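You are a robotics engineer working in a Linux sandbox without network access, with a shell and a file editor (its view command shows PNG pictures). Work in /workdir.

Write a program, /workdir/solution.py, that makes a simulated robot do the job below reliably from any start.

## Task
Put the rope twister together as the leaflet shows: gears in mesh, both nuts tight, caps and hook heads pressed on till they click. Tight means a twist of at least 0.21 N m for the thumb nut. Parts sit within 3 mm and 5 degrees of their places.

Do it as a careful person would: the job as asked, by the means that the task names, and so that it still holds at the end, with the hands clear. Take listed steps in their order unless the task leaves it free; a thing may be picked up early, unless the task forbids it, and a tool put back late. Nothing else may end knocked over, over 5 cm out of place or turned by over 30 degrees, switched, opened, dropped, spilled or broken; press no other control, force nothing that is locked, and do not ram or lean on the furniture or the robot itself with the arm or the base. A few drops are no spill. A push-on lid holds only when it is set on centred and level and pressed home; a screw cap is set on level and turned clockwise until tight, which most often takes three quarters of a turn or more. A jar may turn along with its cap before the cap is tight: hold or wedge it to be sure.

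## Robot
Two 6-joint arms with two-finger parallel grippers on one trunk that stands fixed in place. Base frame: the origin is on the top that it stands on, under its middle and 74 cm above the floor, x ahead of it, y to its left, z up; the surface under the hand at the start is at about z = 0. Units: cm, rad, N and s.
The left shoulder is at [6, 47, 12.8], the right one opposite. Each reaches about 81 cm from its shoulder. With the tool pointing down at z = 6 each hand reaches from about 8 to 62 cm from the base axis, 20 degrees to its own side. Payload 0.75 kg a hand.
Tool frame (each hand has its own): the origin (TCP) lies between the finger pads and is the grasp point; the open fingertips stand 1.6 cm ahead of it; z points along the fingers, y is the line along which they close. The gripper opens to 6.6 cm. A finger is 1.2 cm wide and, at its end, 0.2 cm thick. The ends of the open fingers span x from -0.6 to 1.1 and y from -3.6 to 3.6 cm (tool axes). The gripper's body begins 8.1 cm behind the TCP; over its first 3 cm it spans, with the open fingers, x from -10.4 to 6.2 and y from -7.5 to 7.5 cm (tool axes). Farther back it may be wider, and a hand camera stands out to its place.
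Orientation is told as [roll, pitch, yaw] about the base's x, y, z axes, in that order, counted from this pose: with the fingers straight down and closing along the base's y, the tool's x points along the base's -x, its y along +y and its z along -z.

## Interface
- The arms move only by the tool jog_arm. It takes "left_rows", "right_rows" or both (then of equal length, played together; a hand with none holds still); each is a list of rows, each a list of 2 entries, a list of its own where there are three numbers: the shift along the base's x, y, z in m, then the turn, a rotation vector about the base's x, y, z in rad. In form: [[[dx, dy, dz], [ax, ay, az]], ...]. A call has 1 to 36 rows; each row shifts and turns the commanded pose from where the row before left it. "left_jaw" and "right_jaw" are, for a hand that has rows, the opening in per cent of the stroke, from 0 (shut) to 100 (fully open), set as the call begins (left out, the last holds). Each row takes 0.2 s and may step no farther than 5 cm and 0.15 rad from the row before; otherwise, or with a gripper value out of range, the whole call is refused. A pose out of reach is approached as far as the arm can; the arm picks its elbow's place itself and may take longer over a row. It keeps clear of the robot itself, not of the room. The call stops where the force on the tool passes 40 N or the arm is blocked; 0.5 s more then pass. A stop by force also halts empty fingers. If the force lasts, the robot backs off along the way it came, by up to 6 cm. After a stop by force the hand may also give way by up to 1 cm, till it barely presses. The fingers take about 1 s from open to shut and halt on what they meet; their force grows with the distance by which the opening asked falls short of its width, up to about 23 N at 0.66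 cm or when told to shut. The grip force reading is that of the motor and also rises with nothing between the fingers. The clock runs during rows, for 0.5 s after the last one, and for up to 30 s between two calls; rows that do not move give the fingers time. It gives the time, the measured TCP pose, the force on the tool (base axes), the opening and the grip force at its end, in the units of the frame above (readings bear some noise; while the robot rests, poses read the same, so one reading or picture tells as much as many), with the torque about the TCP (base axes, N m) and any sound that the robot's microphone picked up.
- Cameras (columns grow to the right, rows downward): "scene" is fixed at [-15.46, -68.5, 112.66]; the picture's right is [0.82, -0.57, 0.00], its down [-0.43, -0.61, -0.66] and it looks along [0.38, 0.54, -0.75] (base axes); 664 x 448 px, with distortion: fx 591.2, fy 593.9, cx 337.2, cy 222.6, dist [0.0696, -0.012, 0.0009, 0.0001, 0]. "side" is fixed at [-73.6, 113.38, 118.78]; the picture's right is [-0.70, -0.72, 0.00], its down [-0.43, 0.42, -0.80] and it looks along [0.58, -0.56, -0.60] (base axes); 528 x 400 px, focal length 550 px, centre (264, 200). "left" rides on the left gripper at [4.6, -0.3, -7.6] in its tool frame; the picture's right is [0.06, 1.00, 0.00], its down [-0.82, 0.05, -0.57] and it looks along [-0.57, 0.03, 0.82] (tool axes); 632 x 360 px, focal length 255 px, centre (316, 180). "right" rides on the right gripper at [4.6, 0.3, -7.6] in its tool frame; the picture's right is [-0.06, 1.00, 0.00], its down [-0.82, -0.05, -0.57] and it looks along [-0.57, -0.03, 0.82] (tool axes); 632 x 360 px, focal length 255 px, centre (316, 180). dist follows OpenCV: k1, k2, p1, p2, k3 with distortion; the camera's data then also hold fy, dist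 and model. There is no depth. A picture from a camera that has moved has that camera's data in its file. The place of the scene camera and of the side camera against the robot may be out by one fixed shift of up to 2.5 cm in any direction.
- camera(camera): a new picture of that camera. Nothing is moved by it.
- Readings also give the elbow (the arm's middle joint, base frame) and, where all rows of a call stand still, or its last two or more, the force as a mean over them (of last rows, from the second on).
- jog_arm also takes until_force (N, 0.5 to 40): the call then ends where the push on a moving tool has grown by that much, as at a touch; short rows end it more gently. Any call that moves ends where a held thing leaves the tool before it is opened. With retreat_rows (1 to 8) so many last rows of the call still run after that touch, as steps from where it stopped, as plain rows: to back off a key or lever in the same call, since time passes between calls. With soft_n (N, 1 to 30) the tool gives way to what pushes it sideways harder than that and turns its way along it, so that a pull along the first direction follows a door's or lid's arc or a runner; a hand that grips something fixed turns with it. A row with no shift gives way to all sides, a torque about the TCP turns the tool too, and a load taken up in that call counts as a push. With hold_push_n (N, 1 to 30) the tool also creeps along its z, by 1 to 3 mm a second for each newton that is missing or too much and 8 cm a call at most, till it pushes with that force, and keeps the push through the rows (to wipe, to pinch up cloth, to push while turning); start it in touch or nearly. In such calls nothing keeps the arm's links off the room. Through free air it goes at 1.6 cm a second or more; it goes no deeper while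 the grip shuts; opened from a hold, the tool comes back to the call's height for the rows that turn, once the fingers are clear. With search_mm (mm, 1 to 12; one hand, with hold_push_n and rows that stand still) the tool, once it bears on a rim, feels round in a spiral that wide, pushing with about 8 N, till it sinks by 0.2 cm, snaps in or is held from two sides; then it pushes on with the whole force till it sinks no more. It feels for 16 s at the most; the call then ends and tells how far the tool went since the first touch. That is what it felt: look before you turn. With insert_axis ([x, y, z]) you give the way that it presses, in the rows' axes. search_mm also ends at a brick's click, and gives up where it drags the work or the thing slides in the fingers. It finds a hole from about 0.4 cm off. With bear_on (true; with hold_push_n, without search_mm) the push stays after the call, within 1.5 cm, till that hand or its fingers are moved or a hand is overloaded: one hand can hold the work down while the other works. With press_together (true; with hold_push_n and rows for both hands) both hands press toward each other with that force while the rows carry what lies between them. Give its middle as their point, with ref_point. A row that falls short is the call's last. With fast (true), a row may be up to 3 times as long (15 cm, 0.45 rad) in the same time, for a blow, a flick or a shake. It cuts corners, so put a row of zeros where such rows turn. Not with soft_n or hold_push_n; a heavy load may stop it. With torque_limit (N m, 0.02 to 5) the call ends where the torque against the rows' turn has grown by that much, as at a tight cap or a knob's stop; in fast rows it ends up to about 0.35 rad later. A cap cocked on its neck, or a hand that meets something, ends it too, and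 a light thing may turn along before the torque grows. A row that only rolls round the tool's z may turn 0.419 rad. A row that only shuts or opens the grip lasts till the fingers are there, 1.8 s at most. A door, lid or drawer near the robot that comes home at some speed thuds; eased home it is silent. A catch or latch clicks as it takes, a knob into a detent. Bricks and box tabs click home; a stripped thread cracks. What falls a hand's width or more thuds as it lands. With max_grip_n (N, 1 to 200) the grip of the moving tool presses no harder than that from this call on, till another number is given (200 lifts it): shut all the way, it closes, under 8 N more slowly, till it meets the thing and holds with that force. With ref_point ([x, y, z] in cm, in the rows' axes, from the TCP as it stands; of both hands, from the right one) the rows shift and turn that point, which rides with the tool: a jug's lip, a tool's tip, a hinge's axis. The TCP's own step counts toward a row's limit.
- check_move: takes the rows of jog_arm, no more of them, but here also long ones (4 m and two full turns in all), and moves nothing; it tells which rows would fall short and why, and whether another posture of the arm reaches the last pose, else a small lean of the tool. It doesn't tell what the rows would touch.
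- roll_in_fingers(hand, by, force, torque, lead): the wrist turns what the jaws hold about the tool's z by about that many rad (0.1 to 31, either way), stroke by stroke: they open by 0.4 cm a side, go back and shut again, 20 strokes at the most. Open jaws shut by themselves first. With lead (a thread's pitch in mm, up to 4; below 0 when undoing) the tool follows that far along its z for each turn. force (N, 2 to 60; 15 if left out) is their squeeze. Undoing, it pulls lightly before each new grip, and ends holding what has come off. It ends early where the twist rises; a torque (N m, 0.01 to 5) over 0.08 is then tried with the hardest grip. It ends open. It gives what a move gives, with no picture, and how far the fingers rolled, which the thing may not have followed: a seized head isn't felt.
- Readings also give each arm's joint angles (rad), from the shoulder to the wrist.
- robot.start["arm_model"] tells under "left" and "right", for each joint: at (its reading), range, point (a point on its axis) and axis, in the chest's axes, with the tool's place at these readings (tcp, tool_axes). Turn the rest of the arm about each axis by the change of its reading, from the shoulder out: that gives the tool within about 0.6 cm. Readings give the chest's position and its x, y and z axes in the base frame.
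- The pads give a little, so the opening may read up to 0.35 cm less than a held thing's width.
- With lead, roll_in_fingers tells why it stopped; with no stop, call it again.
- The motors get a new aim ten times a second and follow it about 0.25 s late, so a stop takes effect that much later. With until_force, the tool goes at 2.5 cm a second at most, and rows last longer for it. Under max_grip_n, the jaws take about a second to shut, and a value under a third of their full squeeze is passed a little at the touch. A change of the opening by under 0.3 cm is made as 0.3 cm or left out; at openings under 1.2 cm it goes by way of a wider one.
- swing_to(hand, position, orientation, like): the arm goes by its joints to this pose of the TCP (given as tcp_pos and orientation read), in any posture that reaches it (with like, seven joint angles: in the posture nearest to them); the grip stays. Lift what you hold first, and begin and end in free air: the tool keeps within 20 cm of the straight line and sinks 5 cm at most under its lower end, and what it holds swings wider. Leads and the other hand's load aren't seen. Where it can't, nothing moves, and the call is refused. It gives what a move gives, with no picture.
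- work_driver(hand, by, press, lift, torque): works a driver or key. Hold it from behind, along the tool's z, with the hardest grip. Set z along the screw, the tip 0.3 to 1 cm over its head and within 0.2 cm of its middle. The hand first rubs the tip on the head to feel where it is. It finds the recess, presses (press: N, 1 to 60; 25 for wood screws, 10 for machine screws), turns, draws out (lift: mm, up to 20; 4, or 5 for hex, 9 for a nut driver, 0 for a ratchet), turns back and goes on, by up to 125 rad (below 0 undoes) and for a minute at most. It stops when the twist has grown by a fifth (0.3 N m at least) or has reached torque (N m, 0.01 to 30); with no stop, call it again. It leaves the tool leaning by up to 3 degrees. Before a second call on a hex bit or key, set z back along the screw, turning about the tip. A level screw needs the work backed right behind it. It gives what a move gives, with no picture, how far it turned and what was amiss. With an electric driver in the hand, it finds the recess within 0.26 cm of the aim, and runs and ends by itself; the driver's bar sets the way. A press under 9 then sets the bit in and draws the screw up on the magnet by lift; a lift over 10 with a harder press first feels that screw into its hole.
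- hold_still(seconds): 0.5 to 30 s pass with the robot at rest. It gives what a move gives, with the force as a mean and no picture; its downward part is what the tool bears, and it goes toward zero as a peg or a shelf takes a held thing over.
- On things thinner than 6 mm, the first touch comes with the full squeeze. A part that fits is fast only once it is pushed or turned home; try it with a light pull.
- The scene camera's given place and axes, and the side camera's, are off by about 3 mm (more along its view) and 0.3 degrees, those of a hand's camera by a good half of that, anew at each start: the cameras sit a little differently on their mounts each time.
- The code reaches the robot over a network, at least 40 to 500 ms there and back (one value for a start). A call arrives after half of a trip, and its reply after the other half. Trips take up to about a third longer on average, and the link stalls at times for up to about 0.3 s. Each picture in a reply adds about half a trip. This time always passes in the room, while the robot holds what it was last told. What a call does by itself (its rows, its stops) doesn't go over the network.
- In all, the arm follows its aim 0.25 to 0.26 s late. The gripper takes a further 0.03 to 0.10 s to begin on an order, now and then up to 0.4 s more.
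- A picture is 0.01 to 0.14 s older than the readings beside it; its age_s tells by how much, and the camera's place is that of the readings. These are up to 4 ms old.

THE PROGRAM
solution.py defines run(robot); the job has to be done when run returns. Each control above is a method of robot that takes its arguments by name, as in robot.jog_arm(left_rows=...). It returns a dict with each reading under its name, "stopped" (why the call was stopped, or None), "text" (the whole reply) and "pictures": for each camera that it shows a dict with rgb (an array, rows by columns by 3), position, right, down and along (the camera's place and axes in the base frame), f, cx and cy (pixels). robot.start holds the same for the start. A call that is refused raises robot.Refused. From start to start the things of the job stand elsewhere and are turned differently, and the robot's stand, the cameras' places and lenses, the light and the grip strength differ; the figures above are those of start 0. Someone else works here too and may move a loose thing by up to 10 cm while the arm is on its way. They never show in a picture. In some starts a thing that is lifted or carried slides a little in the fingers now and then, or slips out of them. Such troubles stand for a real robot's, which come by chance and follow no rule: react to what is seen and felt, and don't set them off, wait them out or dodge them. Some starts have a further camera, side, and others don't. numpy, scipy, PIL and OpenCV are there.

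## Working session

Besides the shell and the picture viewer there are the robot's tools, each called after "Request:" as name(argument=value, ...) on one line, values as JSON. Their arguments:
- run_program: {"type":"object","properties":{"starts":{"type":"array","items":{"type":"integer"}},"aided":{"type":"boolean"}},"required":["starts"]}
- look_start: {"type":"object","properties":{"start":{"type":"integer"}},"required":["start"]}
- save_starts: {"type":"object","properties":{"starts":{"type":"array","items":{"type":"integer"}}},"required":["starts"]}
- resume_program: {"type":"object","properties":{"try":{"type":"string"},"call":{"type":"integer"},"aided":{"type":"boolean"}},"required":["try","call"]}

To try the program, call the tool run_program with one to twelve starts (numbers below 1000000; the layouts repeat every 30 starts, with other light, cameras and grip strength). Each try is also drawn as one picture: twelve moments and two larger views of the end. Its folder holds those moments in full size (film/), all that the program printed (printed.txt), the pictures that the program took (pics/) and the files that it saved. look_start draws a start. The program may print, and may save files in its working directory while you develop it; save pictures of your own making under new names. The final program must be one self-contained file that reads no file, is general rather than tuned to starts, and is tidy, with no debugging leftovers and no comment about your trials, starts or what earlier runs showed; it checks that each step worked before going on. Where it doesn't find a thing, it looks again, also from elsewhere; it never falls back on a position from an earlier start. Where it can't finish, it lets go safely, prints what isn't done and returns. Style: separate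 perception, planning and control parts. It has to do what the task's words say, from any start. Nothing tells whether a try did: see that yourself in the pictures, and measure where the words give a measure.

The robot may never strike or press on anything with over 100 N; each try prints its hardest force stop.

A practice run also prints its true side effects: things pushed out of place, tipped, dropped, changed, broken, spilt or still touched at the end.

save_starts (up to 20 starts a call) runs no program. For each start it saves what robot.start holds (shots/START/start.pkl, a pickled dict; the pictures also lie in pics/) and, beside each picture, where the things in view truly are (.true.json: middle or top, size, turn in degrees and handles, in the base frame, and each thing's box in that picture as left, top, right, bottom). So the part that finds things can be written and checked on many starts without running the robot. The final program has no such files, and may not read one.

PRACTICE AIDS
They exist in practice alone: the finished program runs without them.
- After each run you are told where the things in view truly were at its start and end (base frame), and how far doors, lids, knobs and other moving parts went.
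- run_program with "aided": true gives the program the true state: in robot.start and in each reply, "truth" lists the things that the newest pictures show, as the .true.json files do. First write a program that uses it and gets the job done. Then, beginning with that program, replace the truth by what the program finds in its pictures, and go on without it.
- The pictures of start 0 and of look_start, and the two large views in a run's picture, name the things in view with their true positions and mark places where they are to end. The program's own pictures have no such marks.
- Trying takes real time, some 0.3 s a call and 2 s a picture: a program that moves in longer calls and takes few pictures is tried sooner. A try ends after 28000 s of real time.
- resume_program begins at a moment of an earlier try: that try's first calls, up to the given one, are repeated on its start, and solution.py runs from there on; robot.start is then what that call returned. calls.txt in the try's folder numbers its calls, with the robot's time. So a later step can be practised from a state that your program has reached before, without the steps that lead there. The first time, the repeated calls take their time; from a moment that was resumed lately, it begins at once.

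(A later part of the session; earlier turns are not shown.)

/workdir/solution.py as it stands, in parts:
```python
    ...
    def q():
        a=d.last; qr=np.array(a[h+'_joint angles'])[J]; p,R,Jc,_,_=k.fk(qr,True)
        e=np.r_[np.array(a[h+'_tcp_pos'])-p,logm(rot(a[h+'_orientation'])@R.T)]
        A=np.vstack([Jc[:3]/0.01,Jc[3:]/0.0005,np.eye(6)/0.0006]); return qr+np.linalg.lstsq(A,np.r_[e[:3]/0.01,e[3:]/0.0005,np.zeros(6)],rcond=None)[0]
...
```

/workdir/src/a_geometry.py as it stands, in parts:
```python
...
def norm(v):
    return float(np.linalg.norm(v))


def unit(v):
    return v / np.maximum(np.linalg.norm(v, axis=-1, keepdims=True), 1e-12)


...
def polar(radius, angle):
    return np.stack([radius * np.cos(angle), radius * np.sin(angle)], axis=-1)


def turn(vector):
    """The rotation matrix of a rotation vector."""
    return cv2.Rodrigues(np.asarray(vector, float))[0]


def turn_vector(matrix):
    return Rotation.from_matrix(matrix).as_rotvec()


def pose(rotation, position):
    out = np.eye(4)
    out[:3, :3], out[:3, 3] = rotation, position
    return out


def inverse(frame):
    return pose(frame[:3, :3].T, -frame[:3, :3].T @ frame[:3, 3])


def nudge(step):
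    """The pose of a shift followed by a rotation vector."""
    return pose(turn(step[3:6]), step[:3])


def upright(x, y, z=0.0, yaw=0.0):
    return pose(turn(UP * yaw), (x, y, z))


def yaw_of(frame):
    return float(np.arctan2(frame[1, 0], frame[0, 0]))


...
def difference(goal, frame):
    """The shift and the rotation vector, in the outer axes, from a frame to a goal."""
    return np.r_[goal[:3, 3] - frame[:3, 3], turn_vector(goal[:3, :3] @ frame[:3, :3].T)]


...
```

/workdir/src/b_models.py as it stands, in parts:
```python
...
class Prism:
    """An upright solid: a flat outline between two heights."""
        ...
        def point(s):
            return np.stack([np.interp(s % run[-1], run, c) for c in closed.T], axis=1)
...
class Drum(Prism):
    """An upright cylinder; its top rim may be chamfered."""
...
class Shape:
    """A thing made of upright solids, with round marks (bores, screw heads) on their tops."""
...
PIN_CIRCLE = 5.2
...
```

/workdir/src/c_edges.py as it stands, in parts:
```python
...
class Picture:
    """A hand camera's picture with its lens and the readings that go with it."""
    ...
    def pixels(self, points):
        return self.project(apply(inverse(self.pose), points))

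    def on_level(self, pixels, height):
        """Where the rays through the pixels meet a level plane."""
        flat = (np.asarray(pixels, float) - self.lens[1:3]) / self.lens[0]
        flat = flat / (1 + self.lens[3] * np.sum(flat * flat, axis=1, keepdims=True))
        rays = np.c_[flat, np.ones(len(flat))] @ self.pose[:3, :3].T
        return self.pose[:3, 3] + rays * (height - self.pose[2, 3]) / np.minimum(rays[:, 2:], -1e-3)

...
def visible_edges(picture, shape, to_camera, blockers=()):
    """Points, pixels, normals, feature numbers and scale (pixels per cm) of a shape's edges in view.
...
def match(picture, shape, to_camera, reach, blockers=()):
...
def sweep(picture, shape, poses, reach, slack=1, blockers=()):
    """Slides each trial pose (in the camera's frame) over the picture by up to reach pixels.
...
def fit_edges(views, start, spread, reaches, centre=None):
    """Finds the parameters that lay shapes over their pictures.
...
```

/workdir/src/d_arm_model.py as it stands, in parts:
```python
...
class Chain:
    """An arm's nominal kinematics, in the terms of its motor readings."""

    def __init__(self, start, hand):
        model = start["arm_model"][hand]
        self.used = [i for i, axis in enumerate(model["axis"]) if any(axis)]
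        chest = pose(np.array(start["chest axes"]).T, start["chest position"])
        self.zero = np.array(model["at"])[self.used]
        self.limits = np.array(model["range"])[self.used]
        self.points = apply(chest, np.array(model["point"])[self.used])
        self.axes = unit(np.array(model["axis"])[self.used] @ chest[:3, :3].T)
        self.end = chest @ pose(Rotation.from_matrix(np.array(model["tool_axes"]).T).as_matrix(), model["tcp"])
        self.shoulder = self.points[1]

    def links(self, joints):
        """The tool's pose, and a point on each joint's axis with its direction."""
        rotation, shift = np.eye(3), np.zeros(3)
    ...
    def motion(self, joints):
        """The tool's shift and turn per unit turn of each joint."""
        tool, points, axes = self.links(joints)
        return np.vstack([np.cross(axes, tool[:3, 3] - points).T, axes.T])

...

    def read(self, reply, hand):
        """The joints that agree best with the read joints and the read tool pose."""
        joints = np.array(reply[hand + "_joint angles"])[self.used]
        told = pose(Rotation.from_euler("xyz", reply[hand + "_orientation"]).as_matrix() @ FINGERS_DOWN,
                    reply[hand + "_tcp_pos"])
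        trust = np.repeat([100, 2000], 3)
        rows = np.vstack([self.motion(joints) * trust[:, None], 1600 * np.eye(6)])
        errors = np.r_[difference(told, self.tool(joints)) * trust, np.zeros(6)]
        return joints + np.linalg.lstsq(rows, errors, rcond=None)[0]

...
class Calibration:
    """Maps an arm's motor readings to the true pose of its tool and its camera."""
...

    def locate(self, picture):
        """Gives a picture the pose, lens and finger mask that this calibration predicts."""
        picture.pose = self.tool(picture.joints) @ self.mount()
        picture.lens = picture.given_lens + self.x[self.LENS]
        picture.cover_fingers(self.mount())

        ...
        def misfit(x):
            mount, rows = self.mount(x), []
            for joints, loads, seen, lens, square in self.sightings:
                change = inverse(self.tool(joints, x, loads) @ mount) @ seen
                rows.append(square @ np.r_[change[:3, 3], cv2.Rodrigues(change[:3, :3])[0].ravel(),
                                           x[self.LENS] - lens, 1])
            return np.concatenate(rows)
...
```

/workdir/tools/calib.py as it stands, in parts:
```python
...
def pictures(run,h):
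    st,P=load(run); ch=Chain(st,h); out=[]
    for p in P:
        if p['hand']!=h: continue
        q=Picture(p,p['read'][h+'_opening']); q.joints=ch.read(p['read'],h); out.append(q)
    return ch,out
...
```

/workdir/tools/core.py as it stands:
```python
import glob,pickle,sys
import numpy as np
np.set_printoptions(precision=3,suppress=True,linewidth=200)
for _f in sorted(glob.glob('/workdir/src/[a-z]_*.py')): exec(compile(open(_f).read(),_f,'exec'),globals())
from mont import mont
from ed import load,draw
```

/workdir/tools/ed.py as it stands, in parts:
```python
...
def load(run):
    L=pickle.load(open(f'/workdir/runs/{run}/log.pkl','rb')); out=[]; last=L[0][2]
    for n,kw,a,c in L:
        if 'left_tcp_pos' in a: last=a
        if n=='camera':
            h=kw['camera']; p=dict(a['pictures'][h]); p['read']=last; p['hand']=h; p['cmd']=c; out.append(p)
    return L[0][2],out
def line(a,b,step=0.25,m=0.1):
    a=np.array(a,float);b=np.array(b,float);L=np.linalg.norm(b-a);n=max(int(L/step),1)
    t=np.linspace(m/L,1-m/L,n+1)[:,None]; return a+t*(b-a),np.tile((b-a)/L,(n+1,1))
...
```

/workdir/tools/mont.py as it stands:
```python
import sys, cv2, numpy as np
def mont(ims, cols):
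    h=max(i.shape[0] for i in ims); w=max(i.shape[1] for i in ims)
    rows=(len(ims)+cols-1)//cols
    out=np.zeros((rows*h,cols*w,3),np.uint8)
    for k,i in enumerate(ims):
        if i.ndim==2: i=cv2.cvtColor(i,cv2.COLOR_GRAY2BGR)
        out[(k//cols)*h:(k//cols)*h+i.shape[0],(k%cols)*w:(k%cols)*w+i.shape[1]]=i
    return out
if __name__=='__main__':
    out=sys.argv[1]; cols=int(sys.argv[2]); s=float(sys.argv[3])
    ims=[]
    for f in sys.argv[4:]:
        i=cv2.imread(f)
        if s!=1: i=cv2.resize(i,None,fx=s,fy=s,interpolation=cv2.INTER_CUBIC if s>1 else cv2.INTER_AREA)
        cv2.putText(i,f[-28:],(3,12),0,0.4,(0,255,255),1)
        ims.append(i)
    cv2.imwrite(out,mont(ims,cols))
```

View /workdir/tmp/m.png

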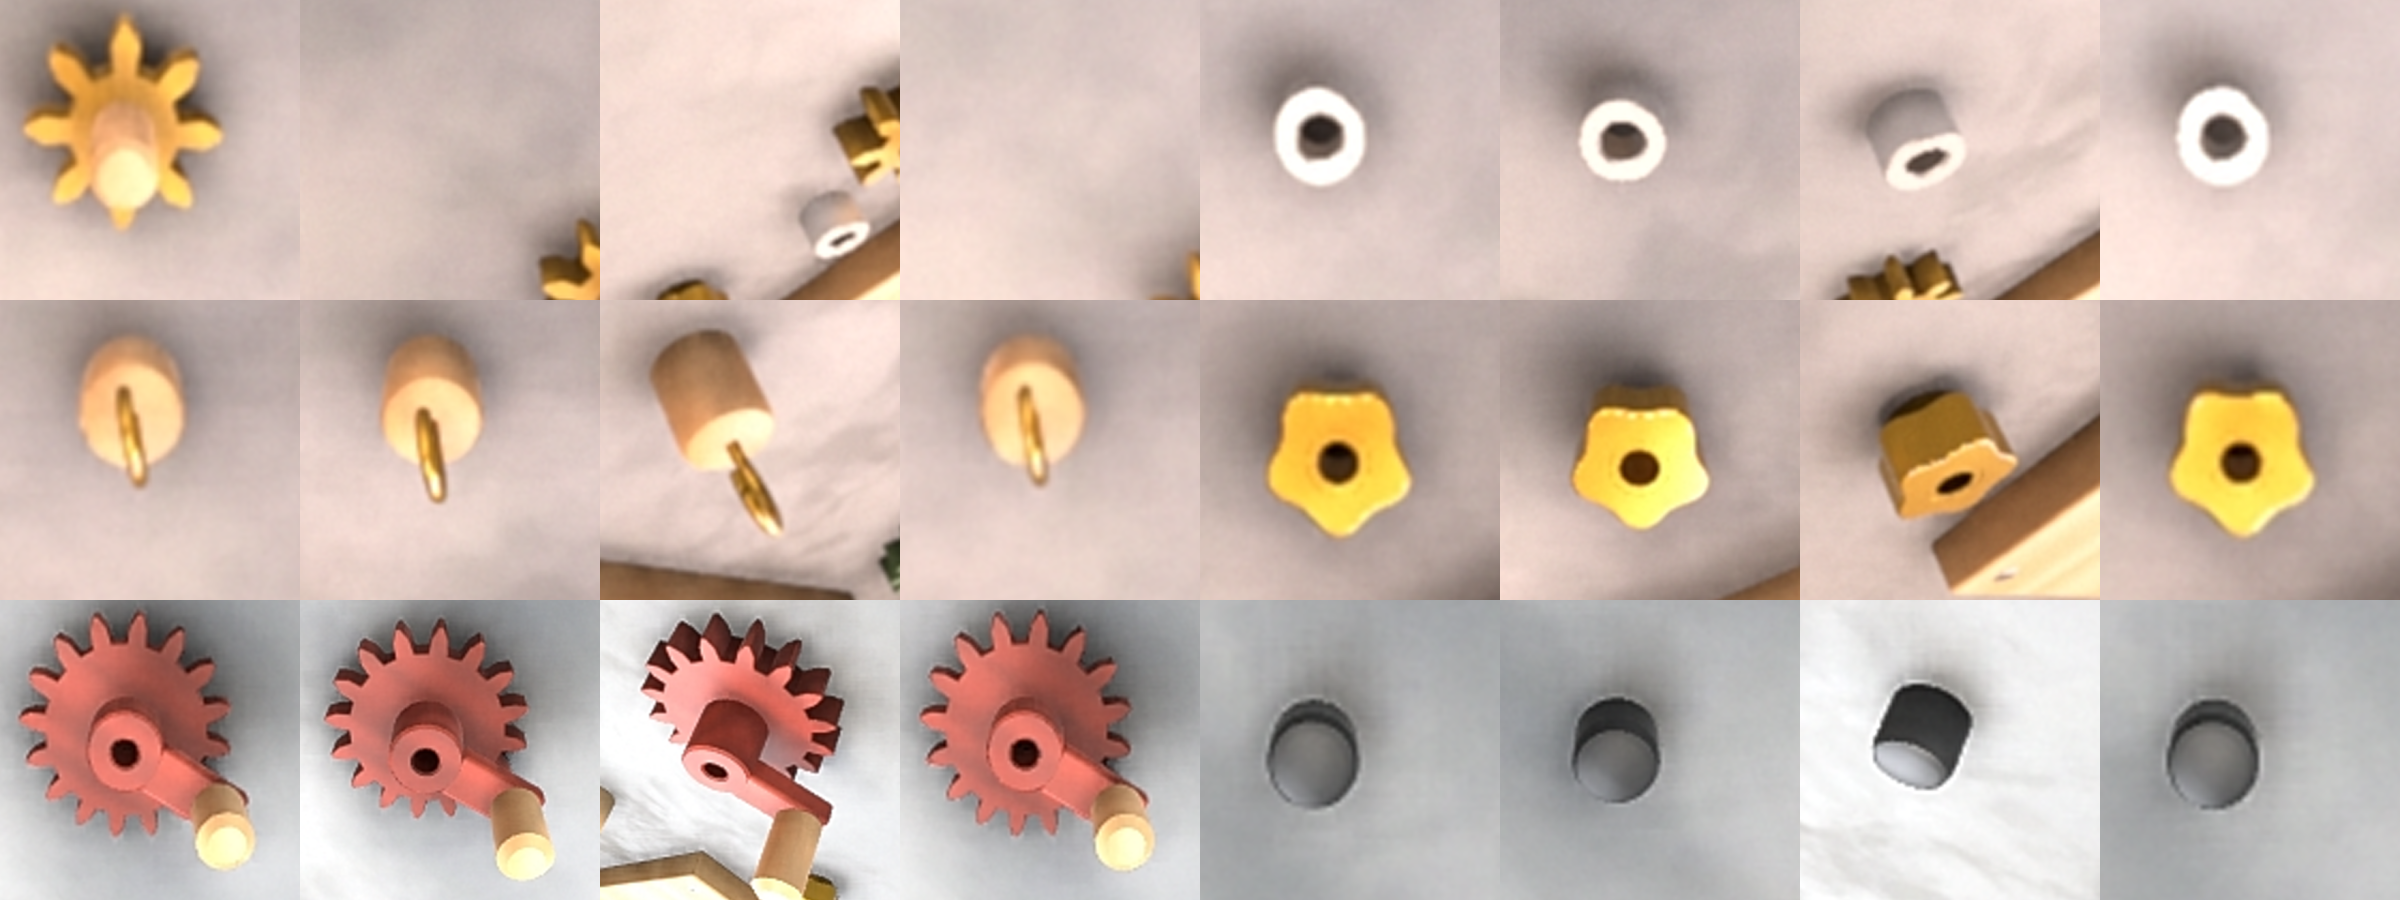

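```bash
cd /workdir && cat > tools/shapefit.py <<'E'
from core import *
from scipy.optimize import minimize
def teeth(n,root,mid,tip,w0,w1,w2):
    one=np.array([[np.sqrt(root**2-w0**2),-w0],[mid,-w1],[tip,-w2],[tip,w2],[mid,w1],[np.sqrt(root**2-w0**2),w0]])
    return np.vstack([one@turn(UP*2*np.pi*k/n)[:2,:2].T for k in range(n)])
def lobes(r,a,b):
    t=np.linspace(0,2*np.pi,80,endpoint=False); return polar(r+a*np.cos(5*t)+b*np.cos(10*t),t)
def shoe(ri,ro,half):
    t=np.linspace(-half,half,90); return np.vstack([polar(ro,t),polar(ri,t[::-1])])
M={
'centre':(lambda p:Shape([Prism(teeth(18,*p[:6]),0,p[6],0),Drum(p[7],p[6],p[8],0,chamfer=p[10])],[(0,0,p[8],p[9])]),[3.1,3.6,3.95,.3,.24,.1,1.0,1.2,3.4,.43,.05],(43.3,28.7),range(39,43),18),
'small':(lambda p:Shape([Prism(teeth(8,*p[:6]),0,p[6],0,spacing=.1),Drum(p[7],p[6],p[8],0,chamfer=p[9])]),[1.1,1.6,1.95,.22,.25,.07,1.0,.55,4.0,.08],(14.5,14.4),[27],8),
'crank':(lambda p:Shape([Prism(teeth(16,*p[:6]),0,p[6],0),Drum(p[7],p[6],p[8],0,chamfer=.05),Prism([[.8,-p[10]],[p[11],-p[10]],[p[11],p[10]],[.8,p[10]]],p[12],p[13],0),Drum(p[14],p[13],p[15],0,(p[16],0),chamfer=p[17])],[(0,0,p[8],p[9])]),[2.7,3.2,3.55,.3,.24,.1,1.0,1.15,3.4,.43,.7,4.25,2.6,3.3,.75,6.4,3.5,.25],(15.3,-5.4),range(51,55),1),
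'shoe':(lambda p:Shape([Prism(shoe(*p[:3]),0,p[3],0,spacing=.25)],[(*polar(p[4],np.radians(a)),p[3],p[5] if a%120==0 else p[6]) for a in (-120,-60,0,60,120)]),[3.7,6.7,np.radians(136),1.0,5.2,.62,.45],(41.5,44.6),range(43,47),1),
'nut':(lambda p:Shape([Prism(lobes(*p[:3]),p[3],p[4],0,spacing=.12),Drum(p[5],0,p[3],0,rims=(True,False))],[(0,0,p[4],p[6])]),[1.35,.15,0,.5,1.8,.9,.39],(21.5,6.9),range(47,51),5),
'spacer':(lambda p:Shape([Drum(p[0],0,p[1],0)],[(0,0,p[1],p[2])]),[.9,1.3,.45],(14.9,22.3),range(31,35),0),
'hook':(lambda p:Shape([Drum(p[0],0,p[1],0,chamfer=p[2])]),[1.0,2.0,.05],(25.3,30.3),range(35,39),0),
'cap':(lambda p:Shape([Drum(p[0],0,p[1],0)]),[.9,1.4],(16.9,-16.6),range(55,59),0),
}
def overlay(q,S,T,size=450,r=None,blockers=()):
    pts,px,nr,ft,sc=visible_edges(q,S,T,blockers); c=(px.min(0)+px.max(0))/2; r=r or np.ptp(px,axis=0).max()/2*1.15+3; s=size/2/r
    im=cv2.warpAffine(np.ascontiguousarray(q.rgb[...,::-1]),np.array([[s,0,size/2-s*c[0]],[0,s,size/2-s*c[1]]]),(size,size),flags=cv2.INTER_CUBIC)
    for u in (px-c)*s+size/2: cv2.circle(im,tuple(np.rint(u*16).astype(int)),14,(255,0,0),-1,cv2.LINE_AA,4)
    return im
if __name__=='__main__':
  P,W=pickle.load(open('/workdir/tmp/p5.pkl','rb')); ims=[]
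  for name in sys.argv[1:]:
    mk,p,c,idx,sym=M[name]; p=np.array(p,float); S=mk(p); pics=[P[i] for i in idx]; q=pics[0]
    yaws=np.arange(0,2*np.pi/sym,0.12/S.radius) if sym else [0]
    T=q.pose@sweep(q,S,[inverse(q.pose)@upright(c[0]-.6,c[1]-.6,0,a) for a in yaws],60,1)[0][1]
    X=upright(*q.on_level(q.pixels([T[:3,3]]),0)[0,:2],0,yaw_of(T))
    Ts=[sweep(k,S,[inverse(k.pose)@X],12,1)[0][1] for k in pics]
    for it in range(5):
        for j,k in enumerate(pics):
            T0=Ts[j]; f=fit_edges([(k,S,lambda x:T0@nudge(x),())],np.zeros(6),[.3,.3,.03,.002,.002,.1],(3,2,1.5,1.5)); Ts[j]=T0@nudge(f.x)
        def cost(v):
            s=mk(v); t=0;n=0
            for k,T in zip(pics,Ts):
                m=match(k,s,T,2); e=m.misfit(k,T); t+=np.sum(m.weights*np.exp(-e*e/1.0)); n+=m.expected.sum()
            return -t/n
        for i in range(len(p)):
            d=np.linspace(-1,1,7)*(.12 if it<2 else .05)*(.3 if name=='shoe' and i==2 else 1); cs=[cost(p+np.eye(len(p))[i]*e) for e in d]
            a=np.polyfit(d,cs,2)
            p[i]+=np.clip(-a[1]/2/a[0],d[0],d[-1]) if a[0]>0 else d[np.argmin(cs)]*.5
        S=mk(p)
    print(name,p,'%.2f'%cost(p),[(k.pose@T)[2,3].round(2) for k,T in zip(pics,Ts)])
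    ims+=[overlay(pics[j],S,Ts[j],400) for j in ((0,2) if len(pics)>2 else (0,))]
  cv2.imwrite('/workdir/tmp/m.png',mont(ims,5))
E
cd tools && time python shapefit.py centre small crank shoe nut spacer hook cap
```

```text
centre [3.087 3.557 3.855 0.308 0.251 0.084 1.049 1.169 3.194 0.383 0.065] -0.76 [np.float64(0.04), np.float64(0.07), np.float64(0.08), np.float64(-0.01)]
small [1.115 1.617 1.95  0.24  0.265 0.047 1.031 0.609 3.87  0.175] -0.84 [np.float64(0.01)]
crank [2.693 3.156 3.524 0.311 0.247 0.08  1.089 1.13  3.354 0.44  0.734 4.132 2.431 3.261 0.843 6.303 3.426 0.322] -0.84 [np.float64(-0.08), np.float64(-0.02), np.float64(0.08), np.float64(-0.06)]
shoe [3.694 6.707 2.375 0.977 5.207 0.636 0.442] -0.92 [np.float64(-0.05), np.float64(-0.11), np.float64(-0.12), np.float64(-0.11)]
nut [1.281 0.134 0.003 0.515 1.752 0.891 0.379] -0.83 [np.float64(-0.06), np.float64(-0.07), np.float64(-0.06), np.float64(-0.05)]
spacer [0.894 1.253 0.432] -0.76 [np.float64(-0.02), np.float64(-0.09), np.float64(-0.13), np.float64(0.02)]
hook [0.95  2.11  0.049] -0.82 [np.float64(-0.01), np.float64(-0.04), np.float64(0.04), np.float64(-0.03)]
cap [0.854 1.486] -0.79 [np.float64(0.01), np.float64(-0.03), np.float64(-0.01), np.float64(0.01)]
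real	0m45.263s
user	0m59.808s
sys	0m5.300s
```

View /workdir/tmp/m.png

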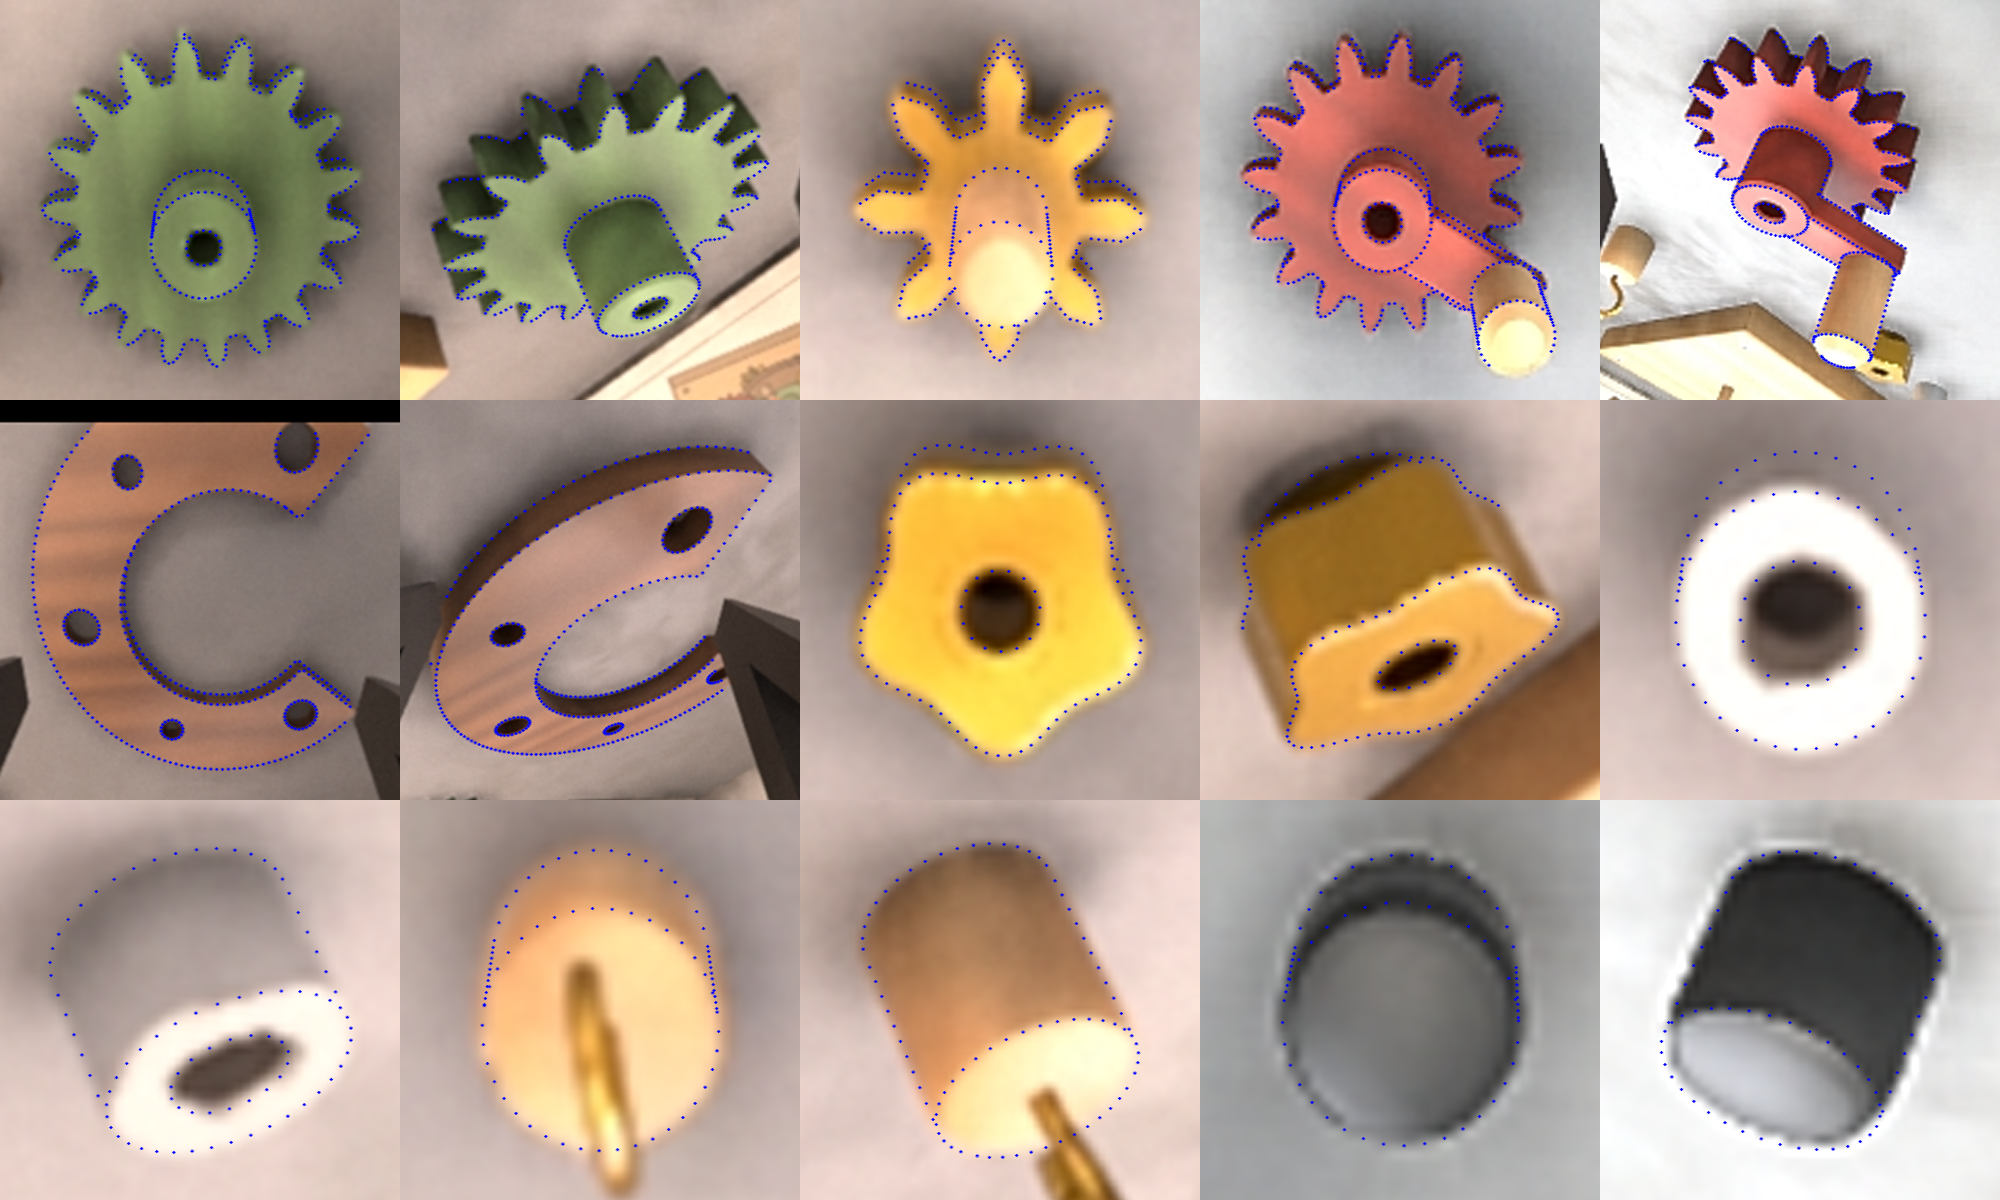

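```bash
cd /workdir && df -h /workdir /tmp | cat; ls runs/007_start9 runs/006_start1/pics | head -20; head -5 runs/007_start9/calls.txt; python - <<'E'
import pickle,json,numpy as np
s=pickle.load(open('shots/0/start.pkl','rb'))
m=s['arm_model']['left']; print({k:v for k,v in m.items()})
print(s['text'][:1500])
for i in range(30):
    import glob
    th={}
    for f in glob.glob(f'shots/{i}/pics/*.true.json'):
        for t in json.load(open(f))['things']: th[(t['name'],tuple(t['centre']))]=t
    L=[t for t in th.values() if 'leaflet' in t['name']]
    s=pickle.load(open(f'shots/{i}/start.pkl','rb'))
    print(i,len(th),[(t['centre'][:2],t['yaw']) for t in L],s['left_tcp_pos'],s['right_tcp_pos'])
E
```

```text
Filesystem      Size  Used Avail Use% Mounted on
/dev/vda        252G  2.2G   79G   3% /
/dev/vda        252G  2.2G   79G   3% /
runs/006_start1/pics:
000_left.json
000_left.png
000_right.json
000_right.png
000_scene.json
000_scene.png
000_side.json
000_side.png
003_left.json
003_left.png
006_left.json
006_left.png
008_left.json
008_left.png
010_left.json
010_left.png
013_left.json
013_left.png
015_left.json
1 1.9 s jog_arm
2 4.5 s jog_arm
3 5.5 s jog_arm
4 12.2 s jog_arm
5 19.0 s jog_arm
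{'at': [0.58172, -0.06475, 0.0, 1.42367, 0.00087, 1.79228, 0.58137], 'range': [[-3.05433, 3.05433], [-1.81514, 1.22173], [0.0, 0.0], [0.03491, 3.10669], [-3.05433, 3.05433], [-1.8326, 2.19911], [-3.05433, 3.05433]], 'point': [[6.0, 47.0, -4.8], [6.0, 47.0, 0.0], [6.0, 47.0, 0.0], [9.34, 44.8, 30.33], [25.68, 34.06, 34.53], [33.85, 28.69, 36.63], [33.76, 28.73, 26.16]], 'axis': [[0.0, 0.0, -1.0], [0.5495, 0.8355, 0.0], [0.0, 0.0, 0.0], [0.5495, 0.8355, 0.0], [-0.8168, 0.5372, -0.2103], [0.5496, 0.8354, -0.0009], [0.0085, -0.0045, 1.0]], 'slides': [False, False, False, False, False, False, False], 'tcp': [33.69, 28.78, 16.66], 'tool_axes': [[-1.0, -0.0002, 0.0077], [-0.0002, 1.0, 0.0045], [-0.0077, 0.0045, -1.0]]}
t: 0.0
left_tcp_pos: [33.68, 28.78, 29.44]
left_orientation: [0.005, 0.007, 0.0]
left_force: [0.4, 0.0, -0.3]
left_moment: [-0.01, -0.01, 0.02]
left_opening: 6.59
left_grasp_force: 0.1
left_joint angles: [0.581, -0.065, 0.0, 1.424, 0.002, 1.792, 0.581]
left_elbow: [9.29, 44.82, 43.1]
right_tcp_pos: [35.12, -4.68, 23.46]
right_orientation: [-0.012, 0.007, 0.002]
right_force: [-0.1, -1.5, -1.5]
right_moment: [0.04, -0.03, 0.03]
right_opening: 6.59
right_grasp_force: 0.0
right_joint angles: [0.969, 0.709, 0.0, 0.461, 0.0, 1.988, 0.965]
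right_elbow: [19.59, -27.19, 31.71]
chest position: [0.01, 0.01, 12.8]
chest axes: [[1.0, 0.0, 0.0], [0.0, 1.0, 0.0], [0.0, 0.0, 1.0]]
0 16 [([61.5, 10.7], -90.0)] [33.68, 28.78, 29.44] [35.12, -4.68, 23.46]
1 16 [] [28.68, 30.42, 32.07] [39.64, -46.99, 20.5]
2 16 [([61.7, 12.8], -90.0)] [34.64, 23.39, 23.73] [28.42, -5.92, 27.95]
3 16 [] [27.88, 43.7, 31.42] [39.61, -46.99, 20.43]
4 16 [] [39.51, 36.66, 28.41] [39.56, -47.05, 20.48]
5 16 [] [28.42, 30.76, 32.48] [39.59, -46.95, 20.47]
6 16 [] [29.15, 36.97, 31.81] [39.62, -46.96, 20.45]
7 16 [] [30.16, 35.68, 33.22] [39.61, -47.02, 20.44]
8 16 [] [27.28, 31.76, 32.04] [39.57, -46.96, 20.45]
9 16 [] [30.81, 28.28, 32.97] [39.61, -46.96, 20.48]
10 16 [] [24.85, 33.71, 36.77] [39.56, -46.99, 20.47]
11 16 [] [31.05, 28.07, 29.51] [28.95, -1.87, 23.42]
12 16 [] [29.7, 19.34, 29.66] [33.94, -10.12, 23.58]
13 16 [] [30.86, 28.33, 27.37] [28.98, -1.33, 23.45]
14 16 [] [30.49, 33.74, 28.2] [39.59, -46.95, 20.5]
15 16 [] [33.35, 31.53, 26.67] [39.58, -46.96, 20.47]
16 16 [] [40.82, 42.98, 23.66] [39.57, -47.02, 20.43]
17 16 [] [26.82, 32.19, 36.45] [39.59, -47.06, 20.54]
18 16 [] [31.37, 39.0, 34.62] [39.58, -47.01, 20.41]
19 16 [] [33.02, 33.13, 26.54] [39.58, -46.99, 20.46]
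20 16 [([61.6, 11.8], -90.0)] [33.1, 25.63, 27.93] [35.13, -4.65, 23.47]
21 16 [] [31.28, 48.6, 26.72] [39.55, -46.96, 20.48]
22 16 [] [28.84, 20.7, 31.32] [34.52, -8.04, 23.45]
23 16 [] [29.61, 29.62, 32.98] [39.6, -46.99, 20.45]
24 16 [] [25.77, 36.26, 32.64] [39.59, -46.98, 20.43]
25 16 [] [27.95, 42.72, 33.56] [39.58, -47.01, 20.41]
26 16 [] [29.95, 29.27, 30.49] [39.59, -46.98, 20.44]
27 16 [] [29.18, 37.91, 26.97] [39.59, -46.96, 20.45]
28 16 [] [28.58, 20.94, 28.13] [34.57, -7.84, 23.56]
29 16 [] [30.01, 46.66, 29.32] [39.58, -46.98, 20.49]
```

```bash
cd /workdir && python - <<'E'
import pickle,json,numpy as np,glob,cv2
S=14; im=np.full((80*S,75*S,3),255,np.uint8)
col={'centre gear':(0,140,0),'crank gear':(0,0,220),'horseshoe plate':(30,70,140),'small gear':(0,180,230),'plate spacer':(160,160,160),'hook head':(200,100,200),'thumb nut':(0,120,255),'axle cap':(0,0,0)}
P=lambda x,y:(int(x*S+40),int((54-y)*S))
allp=[]
for i in range(30):
    th={}
    for f in glob.glob(f'shots/{i}/pics/*.true.json'):
        for t in json.load(open(f))['things']: th[(t['name'],tuple(t['centre']))]=t
    if i==1: print({t['name'] for t in th.values()})
    T=[t for t in th.values() if t['name'] in col]
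    for t in T: cv2.circle(im,P(*t['centre'][:2]),int(max(t['size'][:2])/2*S),col[t['name']],1,cv2.LINE_AA)
    g=min(np.hypot(*(np.array(a['centre'][:2])-b['centre'][:2]))-max(a['size'][:2])/2-max(b['size'][:2])/2 for a in T for b in T if a is not b)
    print(i,len(T),'%.1f'%g,[(t['centre'][:2],t['yaw']) for t in th.values() if t['name'] not in col],end='; ')
for c in((6,47),(6,-47)): cv2.circle(im,P(*c),57*S,(255,0,0),1)
for x in range(0,70,10): cv2.line(im,P(x,-26),P(x,54),(220,220,220)); cv2.putText(im,str(x),P(x,52),0,.5,(0,0,0))
for y in range(-20,60,10): cv2.line(im,P(0,y),P(70,y),(220,220,220)); cv2.putText(im,str(y),P(-2.5,y),0,.5,(0,0,0))
cv2.imwrite('tmp/m.png',im)
E
```

```text
0 15 3.2 [([61.5, 10.7], -90.0)]; {'plate spacer', 'crank gear', 'axle cap', 'dowel blank', 'hook head', 'small gear', 'horseshoe plate', 'centre gear', 'thumb nut'}
1 15 3.0 [([47.0, -47.7], -90.0)]; 2 15 3.0 [([61.7, 12.8], -90.0)]; 3 15 2.9 [([42.0, -47.7], -90.0)]; 4 15 3.4 [([47.0, -52.7], -90.0)]; 5 15 2.5 [([47.0, -52.7], -90.0)]; 6 15 2.4 [([47.0, -52.7], -90.0)]; 7 15 3.0 [([47.0, -52.7], -90.0)]; 8 15 2.3 [([47.0, -52.7], -90.0)]; 9 15 2.6 [([47.0, -52.7], -90.0)]; 10 15 3.3 [([42.0, -47.7], -90.0)]; 11 15 2.1 [([31.5, -30.8], -90.0)]; 12 15 2.7 [([31.5, -30.7], -90.0)]; 13 15 2.7 [([31.5, -30.8], -90.0)]; 14 15 2.9 [([47.0, -47.7], -90.0)]; 15 15 2.7 [([47.0, -52.7], -90.0)]; 16 15 3.3 [([47.0, -47.7], -90.0)]; 17 15 3.3 [([47.0, -52.7], -90.0)]; 18 15 3.4 [([47.0, -52.7], -90.0)]; 19 15 3.9 [([47.0, -52.7], -90.0)]; 20 15 2.3 [([61.6, 11.8], -90.0)]; 21 15 2.5 [([47.0, -52.7], -90.0)]; 22 15 3.9 [([31.5, -30.8], -90.0)]; 23 15 3.2 [([47.0, -52.7], -90.0)]; 24 15 3.3 [([47.0, -52.7], -90.0)]; 25 15 3.4 [([47.0, -52.7], -90.0)]; 26 15 5.7 [([47.0, -52.7], -90.0)]; 27 15 2.5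 [([47.0, -52.7], -90.0)]; 28 15 4.1 [([31.5, -30.7], -90.0)]; 29 15 2.4 [([47.0, -52.7], -90.0)]; 
```

View /workdir/tmp/m.png

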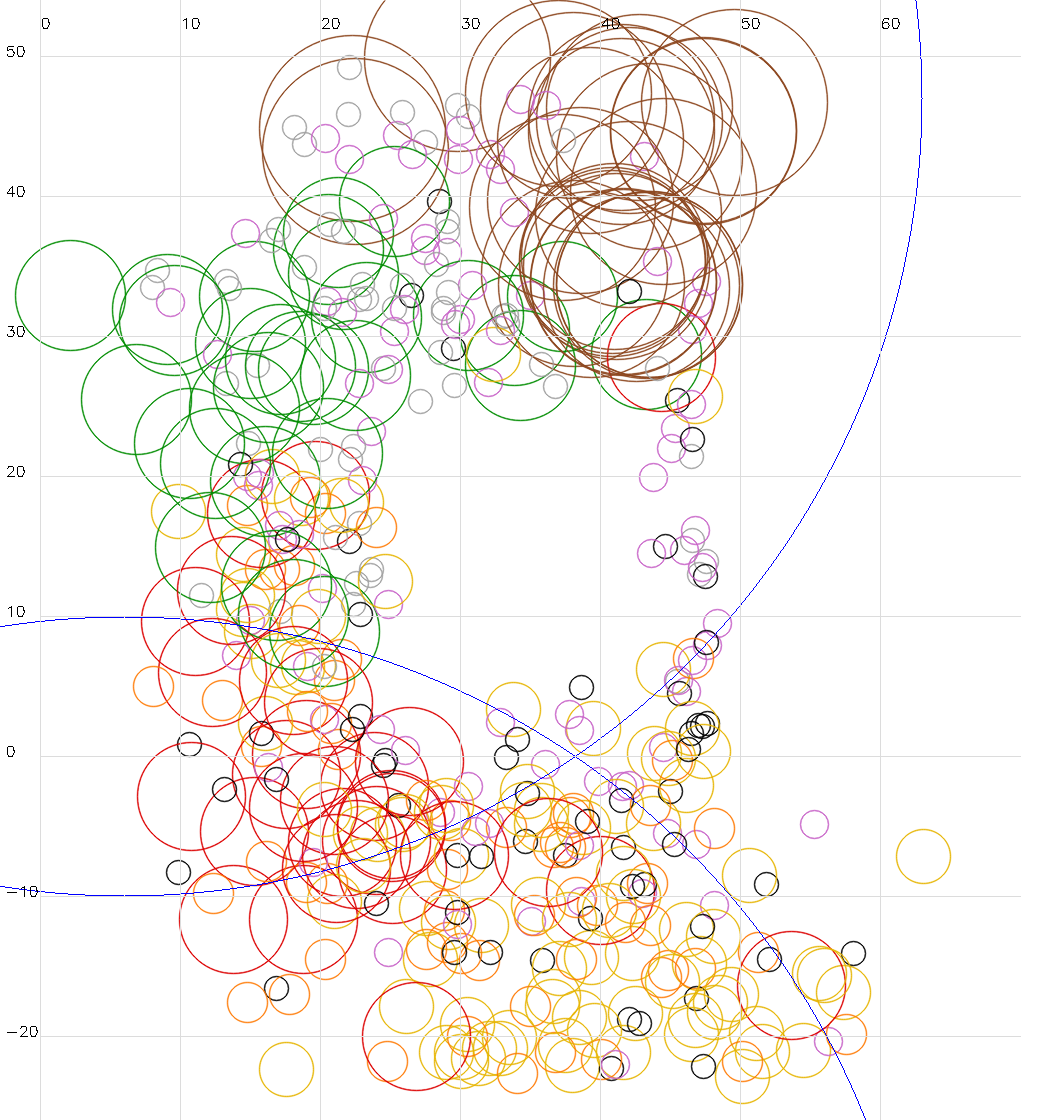

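```bash
cd /workdir && cat >> src/b_models.py <<'E'


def toothed(count, tip, root_width):
    """The outline of a gear of module 0.4, with a tooth on its x axis."""
    pitch = 0.2 * count
    flank = np.array([[np.sqrt((pitch - 0.5) ** 2 - root_width ** 2), root_width], [pitch, 0.255], [tip, 0.07]])
    tooth = np.vstack([flank * (1, -1), flank[::-1]])
    return np.vstack([tooth @ turn(UP * 2 * np.pi * k / count)[:2, :2].T for k in range(count)])


def lobed(count, radius, depth):
    angles = np.linspace(0, 2 * np.pi, 80, endpoint=False)
    return polar(radius + depth * np.cos(count * angles), angles)


def ring_sector(inner, outer, half_angle):
    angles = np.linspace(-half_angle, half_angle, 90)
    return np.vstack([polar(outer, angles), polar(inner, angles[::-1])])


@dataclass(frozen=True)
class Kind:
    """A kind of part. It looks the same after a turn by its period (0: after any turn).

    The fingers close on it over its width, with their tips at the grip point."""
    name: str
    count: int
    shape: Shape
    period: float
    width: float
    grip: tuple


CENTRE_GEAR = Kind("centre gear", 1, Shape(
    [Prism(toothed(18, 3.93, 0.31), 0, 1.0, "green"), Drum(1.19, 1.0, 3.35, "green", chamfer=0.06)],
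    [(0, 0, 3.35, 0.42)]), 2 * np.pi / 18, 2.4, (0, 0, 1.45))
SMALL_GEAR = Kind("small gear", 3, Shape(
    [Prism(toothed(8, 1.95, 0.24), 0, 1.0, "gold", spacing=0.1), Drum(0.6, 1.0, 4.0, "beige", chamfer=0.15)]),
    2 * np.pi / 8, 1.2, (0, 0, 1.6))
CRANK_GEAR = Kind("crank gear", 1, Shape(
    [Prism(toothed(16, 3.53, 0.31), 0, 1.0, "red"), Drum(1.14, 1.0, 3.35, "red", chamfer=0.05),
     Prism([[0.8, -0.73], [4.15, -0.73], [4.15, 0.73], [0.8, 0.73]], 2.45, 3.28, "red"),
     Drum(0.84, 3.28, 6.35, "beige", (3.42, 0), chamfer=0.3)],
    [(0, 0, 3.35, 0.43)]), 2 * np.pi, 2.3, (0, 0, 1.45))
SPACER = Kind("spacer", 2, Shape([Drum(0.89, 0, 1.3, "white")], [(0, 0, 1.3, 0.44)]), 0, 1.8, (0, 0, 0.3))
HORSESHOE = Kind("horseshoe plate", 1, Shape(
    [Prism(ring_sector(3.7, 6.7, 2.375), 0, 1.0, "brown", spacing=0.25)],
    [(*polar(PIN_CIRCLE, k * np.pi / 3), 1.0, 0.44 if k % 2 else 0.635) for k in range(-2, 3)]),
    2 * np.pi, 3.0, (PIN_CIRCLE, 0, 0.25))
NUT = Kind("thumb nut", 2, Shape(
    [Prism(lobed(5, 1.29, 0.135), 0.5, 1.8, "gold", spacing=0.12), Drum(0.9, 0, 0.5, "gold", rims=(True, False))],
    [(0, 0, 1.8, 0.38)]), 2 * np.pi / 5, 2.7, (0, 0, 0.45))
CAP = Kind("axle cap", 2, Shape([Drum(0.87, 0, 1.48, "black")]), 0, 1.8, (0, 0, 0.3))
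HOOK = Kind("hook head", 3, Shape([Drum(0.97, 0, 2.1, "beige", chamfer=0.05)]), 0, 2.0, (0, 0, 0.45))
KINDS = (CENTRE_GEAR, SMALL_GEAR, CRANK_GEAR, SPACER, HORSESHOE, NUT, CAP, HOOK)

FINGERTIP = np.array([0.39, 0.0, 1.63])


@dataclass(eq=False)
class Thing:
    kind: Kind
    pose: np.ndarray
E
cat > src/m_arm.py <<'E'


# ======================================================================================
# Control: one arm
# ======================================================================================

class Trouble(Exception):
    """A step did not work out."""


class Arm:
    """Moves one arm to true poses and takes its pictures.

    Friction leaves each joint short of its command by up to its slack. Fine moves therefore end
    with a run-in that turns every joint the same way each time, so that what remains repeats."""

    SLACK = np.array([0.004, 0.018, 0.010, 0.010, 0.007, 0.006])
    RUN_IN = np.array([0.016, 0.055, 0.036, 0.04, 0.03, 0.024])
    STROKE = 6.6

    def __init__(self, robot, hand):
        self.robot, self.hand = robot, hand
        self.chain = Chain(robot.start, hand)
        self.calibration = Calibration(self.chain, hand)
        self.note(robot.start)
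        self.command = self.joints

    def note(self, reply):
        self.reply = reply
        self.joints = self.chain.read(reply, self.hand)
        self.opening = reply[self.hand + "_opening"]
        return reply

    @property
    def tool(self):
        return self.calibration.tool(self.joints)

    def solve(self, goal):
        joints = self.calibration.solve(goal)
        if joints is None:
            raise Trouble(f"the {self.hand} arm cannot reach {np.round(goal[:3, 3])}")
        return joints

    def look(self):
        picture = Picture(self.robot.camera(camera=self.hand)["pictures"][self.hand], self.opening)
        picture.joints = self.joints
        self.calibration.locate(picture)
        return picture

    def play(self, path, opening=None, **options):
        """Commands the path's joints, one row each. Returns why the arm was stopped, or None."""
        if opening is not None:
            options[self.hand + "_jaw"] = float(np.clip(100 * opening / self.STROKE, 0, 100))
        for first in range(0, len(path), 36):
            tools = [self.chain.tool(joints) for joints in [self.command, *path[first:first + 36]]]
            steps = [difference(after, before) for before, after in zip(tools, tools[1:])]
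            options[self.hand + "_rows"] = [[(step[:3] / 100).tolist(), step[3:].tolist()] for step in steps]
            stopped = self.note(self.robot.jog_arm(**options))["stopped"]
            self.command = self.joints if stopped else path[first:first + 36][-1]
            if stopped:
                return stopped
        return None

    def paced(self, waypoints, pace):
        """Rows through the waypoints, no longer than the pace, that start and end gently."""
        corners = np.array([self.command, *waypoints])
        share = np.linspace(0, 1, 9)[1:, None]
        fine = np.vstack([corners[:1]] + [a + share * (b - a) for a, b in zip(corners, corners[1:])])
        tools = [self.chain.tool(joints) for joints in fine]
        steps = np.array([difference(after, before) for before, after in zip(tools, tools[1:])])
        lengths = np.maximum(np.linalg.norm(steps[:, :3], axis=1), 32 * np.linalg.norm(steps[:, 3:], axis=1))
        run = np.r_[0, np.cumsum(lengths + 1e-9)]
        count = int(run[-1] / pace) + 2
        rate = np.r_[0.5, np.ones(count - 1), 0.5]
        at = np.cumsum(rate) / rate.sum() * run[-1]
        return list(np.stack([np.interp(at, run, column) for column in fine.T], axis=1))

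    def travel(self, goals, pace=4.0, opening=None):
        """Goes through the poses, to within a centimetre or so."""
        waypoints = [self.solve(goal) for goal in goals]
        if self.play(self.paced(waypoints, pace), opening):
            raise Trouble(f"the {self.hand} arm was stopped on its way")
        self.command = np.clip(self.command, self.joints - 1.5 * self.SLACK, self.joints + 1.5 * self.SLACK)

    def senses(self, joints):
        """The way each joint turns in a run-in: as it does when the tool sinks."""
        sinking = np.linalg.lstsq(self.chain.motion(joints), np.r_[-UP, 0, 0, 0], rcond=1e-3)[0]
        return np.where([False, True, True, False, True, False], np.sign(sinking), 1)

    def run_in(self, goal, opening=None):
        joints = self.solve(goal)
        senses = self.senses(joints)
        end = joints + senses * self.SLACK
        path = self.paced([end - senses * self.RUN_IN], 2.0)
        path += [end - senses * self.RUN_IN * share for share in (0.8, 0.6, 0.4, 0.25, 0.1, 0)]
        if self.play(path, opening):
            raise Trouble(f"the {self.hand} arm was stopped near its goal")
        self.command = self.joints + senses * self.SLACK

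    def miss(self, goal):
        error = difference(goal, self.tool)
        return max(norm(error[:2]), abs(error[2]) / 2, 6 * norm(error[3:]))

    def settle(self, goal, tolerance, opening=None):
        for _ in range(4):
            self.run_in(goal, opening)
            if self.miss(goal) < tolerance:
                return

    def shift(self, offset, pace, opening=None, **options):
        """Moves the command along a straight line. Returns why the arm was stopped, or None."""
        count = max(int(np.ceil(norm(offset) / pace)), 1)
        start, path = self.calibration.tool(self.command), [self.command]
        for share in np.arange(1, count + 1) / count:
            joints = self.chain.solve(upright(*(share * np.asarray(offset))) @ start, path[-1], self.calibration.tool)
            path.append(path[-1] if joints is None else joints)
        return self.play(path[1:], opening, **options)

    def grip(self, opening):
        self.play([self.command], opening)
E
python - <<'E'
import re
p='/workdir/src/d_arm_model.py'; s=open(p).read()
s=s.replace('''    def locate(self, picture):''','''    def solve(self, goal):
        """The joints, with the elbow up and within their limits, that put the true tool at the goal, or None."""
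        joints = self.chain.posture(goal)
        joints = None if joints is None else self.chain.solve(goal, joints, self.tool)
        if joints is None or np.any(joints < self.chain.limits[:, 0] + 0.08) \\
                or np.any(joints > self.chain.limits[:, 1] - 0.08):
            return None
        return joints

    def locate(self, picture):''')
s=s.replace('''    def read(self, reply, hand):''','''    def posture(self, goal):
        """The joints that put the tool at the goal with the elbow up, or None."""
        wrist = goal[:3, 3] - self.hand_length * goal[:3, 2] - self.shoulder
        if norm(wrist) > self.upper_arm + self.forearm - 0.6:
            return None
        spans = self.upper_arm, self.forearm, norm(wrist)
        elbow = np.arccos(np.clip((spans[0] ** 2 + spans[1] ** 2 - spans[2] ** 2) / (2 * spans[0] * spans[1]), -1, 1))
        rise = np.arctan2(wrist[2], norm(wrist[:2])) + np.arcsin(spans[1] * np.sin(elbow) / spans[2])
        joints = np.array([-np.arctan2(wrist[1], wrist[0]), self.UPRIGHT - rise, self.FOLDED - elbow, 0, 0, 0])
        _, _, axes = self.links(joints)
        forearm = np.stack([axes[3], axes[4], np.cross(axes[3], axes[4])], axis=1)
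        along, across, normal = -goal[:3, 2] @ forearm
        joints[3:5] = np.arctan2(across, -normal), np.arctan2(np.hypot(across, normal), along)
        joints[5] = turn_vector(goal[:3, :3] @ self.tool(joints)[:3, :3].T) @ -goal[:3, 2]
        return joints

    def read(self, reply, hand):''')
s=s.replace('''        self.shoulder = self.points[1]
''','''        self.shoulder = self.points[1]
        self.upper_arm, self.forearm = norm(self.points[2] - self.points[1]), norm(self.points[4] - self.points[2])
        self.hand_length = norm(self.end[:3, 3] - self.points[4])
''')
s=s.replace('''    """An arm's nominal kinematics, in the terms of its motor readings."""
''','''    """An arm's nominal kinematics, in the terms of its motor readings."""

    UPRIGHT, FOLDED = 1.3734, 3.3390
''')
open(p,'w').write(s)
E
cd tools && python - <<'E'
from core import *
s=pickle.load(open('../shots/0/start.pkl','rb'))
for h in('left','right'):
    c=Chain(s,h); print(c.upper_arm,c.forearm,c.hand_length)
    u=c.points[2]-c.points[1]; f=c.points[4]-c.points[2]
    print(c.zero[1]+np.arctan2(u[2],np.hypot(*u[:2])), c.zero[2]+np.arccos(-unit(u)@unit(f)))
    rng=np.random.default_rng(0)
    for k in range(4):
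        q=c.zero+rng.uniform(-1,1,6)*[.5,.3,.3,.6,.3,1.5]; print(q,c.posture(c.tool(q)))
E
```

```text
30.592556284168207 29.999369993384857 19.97084374782398
1.3749382585679175 3.337153800743572
[ 0.719 -0.203  1.148 -0.579  1.98   1.82 ] [ 0.719 -0.205  1.15  -0.58   1.98   1.82 ]
[ 0.688  0.073  1.45   0.523  1.982 -0.91 ] [ 0.688  0.072  1.452  0.524  1.981 -0.91 ]
[ 0.939 -0.345  1.561 -0.388  2.01   0.706] [ 0.939 -0.346  1.563 -0.389  2.009  0.706]
[ 0.381 -0.111  1.141 -0.45   1.895  1.023] [ 0.381 -0.113  1.143 -0.451  1.894  1.023]
30.584685710335492 30.00520954767688 19.982081973608253
1.3749206472260038 3.337698195979252
[ 1.105  0.571  0.185 -0.58   2.175  2.204] None
[ 1.075  0.846  0.486  0.522  2.177 -0.526] [-1.075  0.844  0.489  2.525  1.241  0.   ]
[ 1.326  0.429  0.598 -0.389  2.205  1.09 ] [-1.326  0.427  0.6   -2.918  1.294 -0.001]
[ 0.768  0.662  0.177 -0.451  2.09   1.407] None
```

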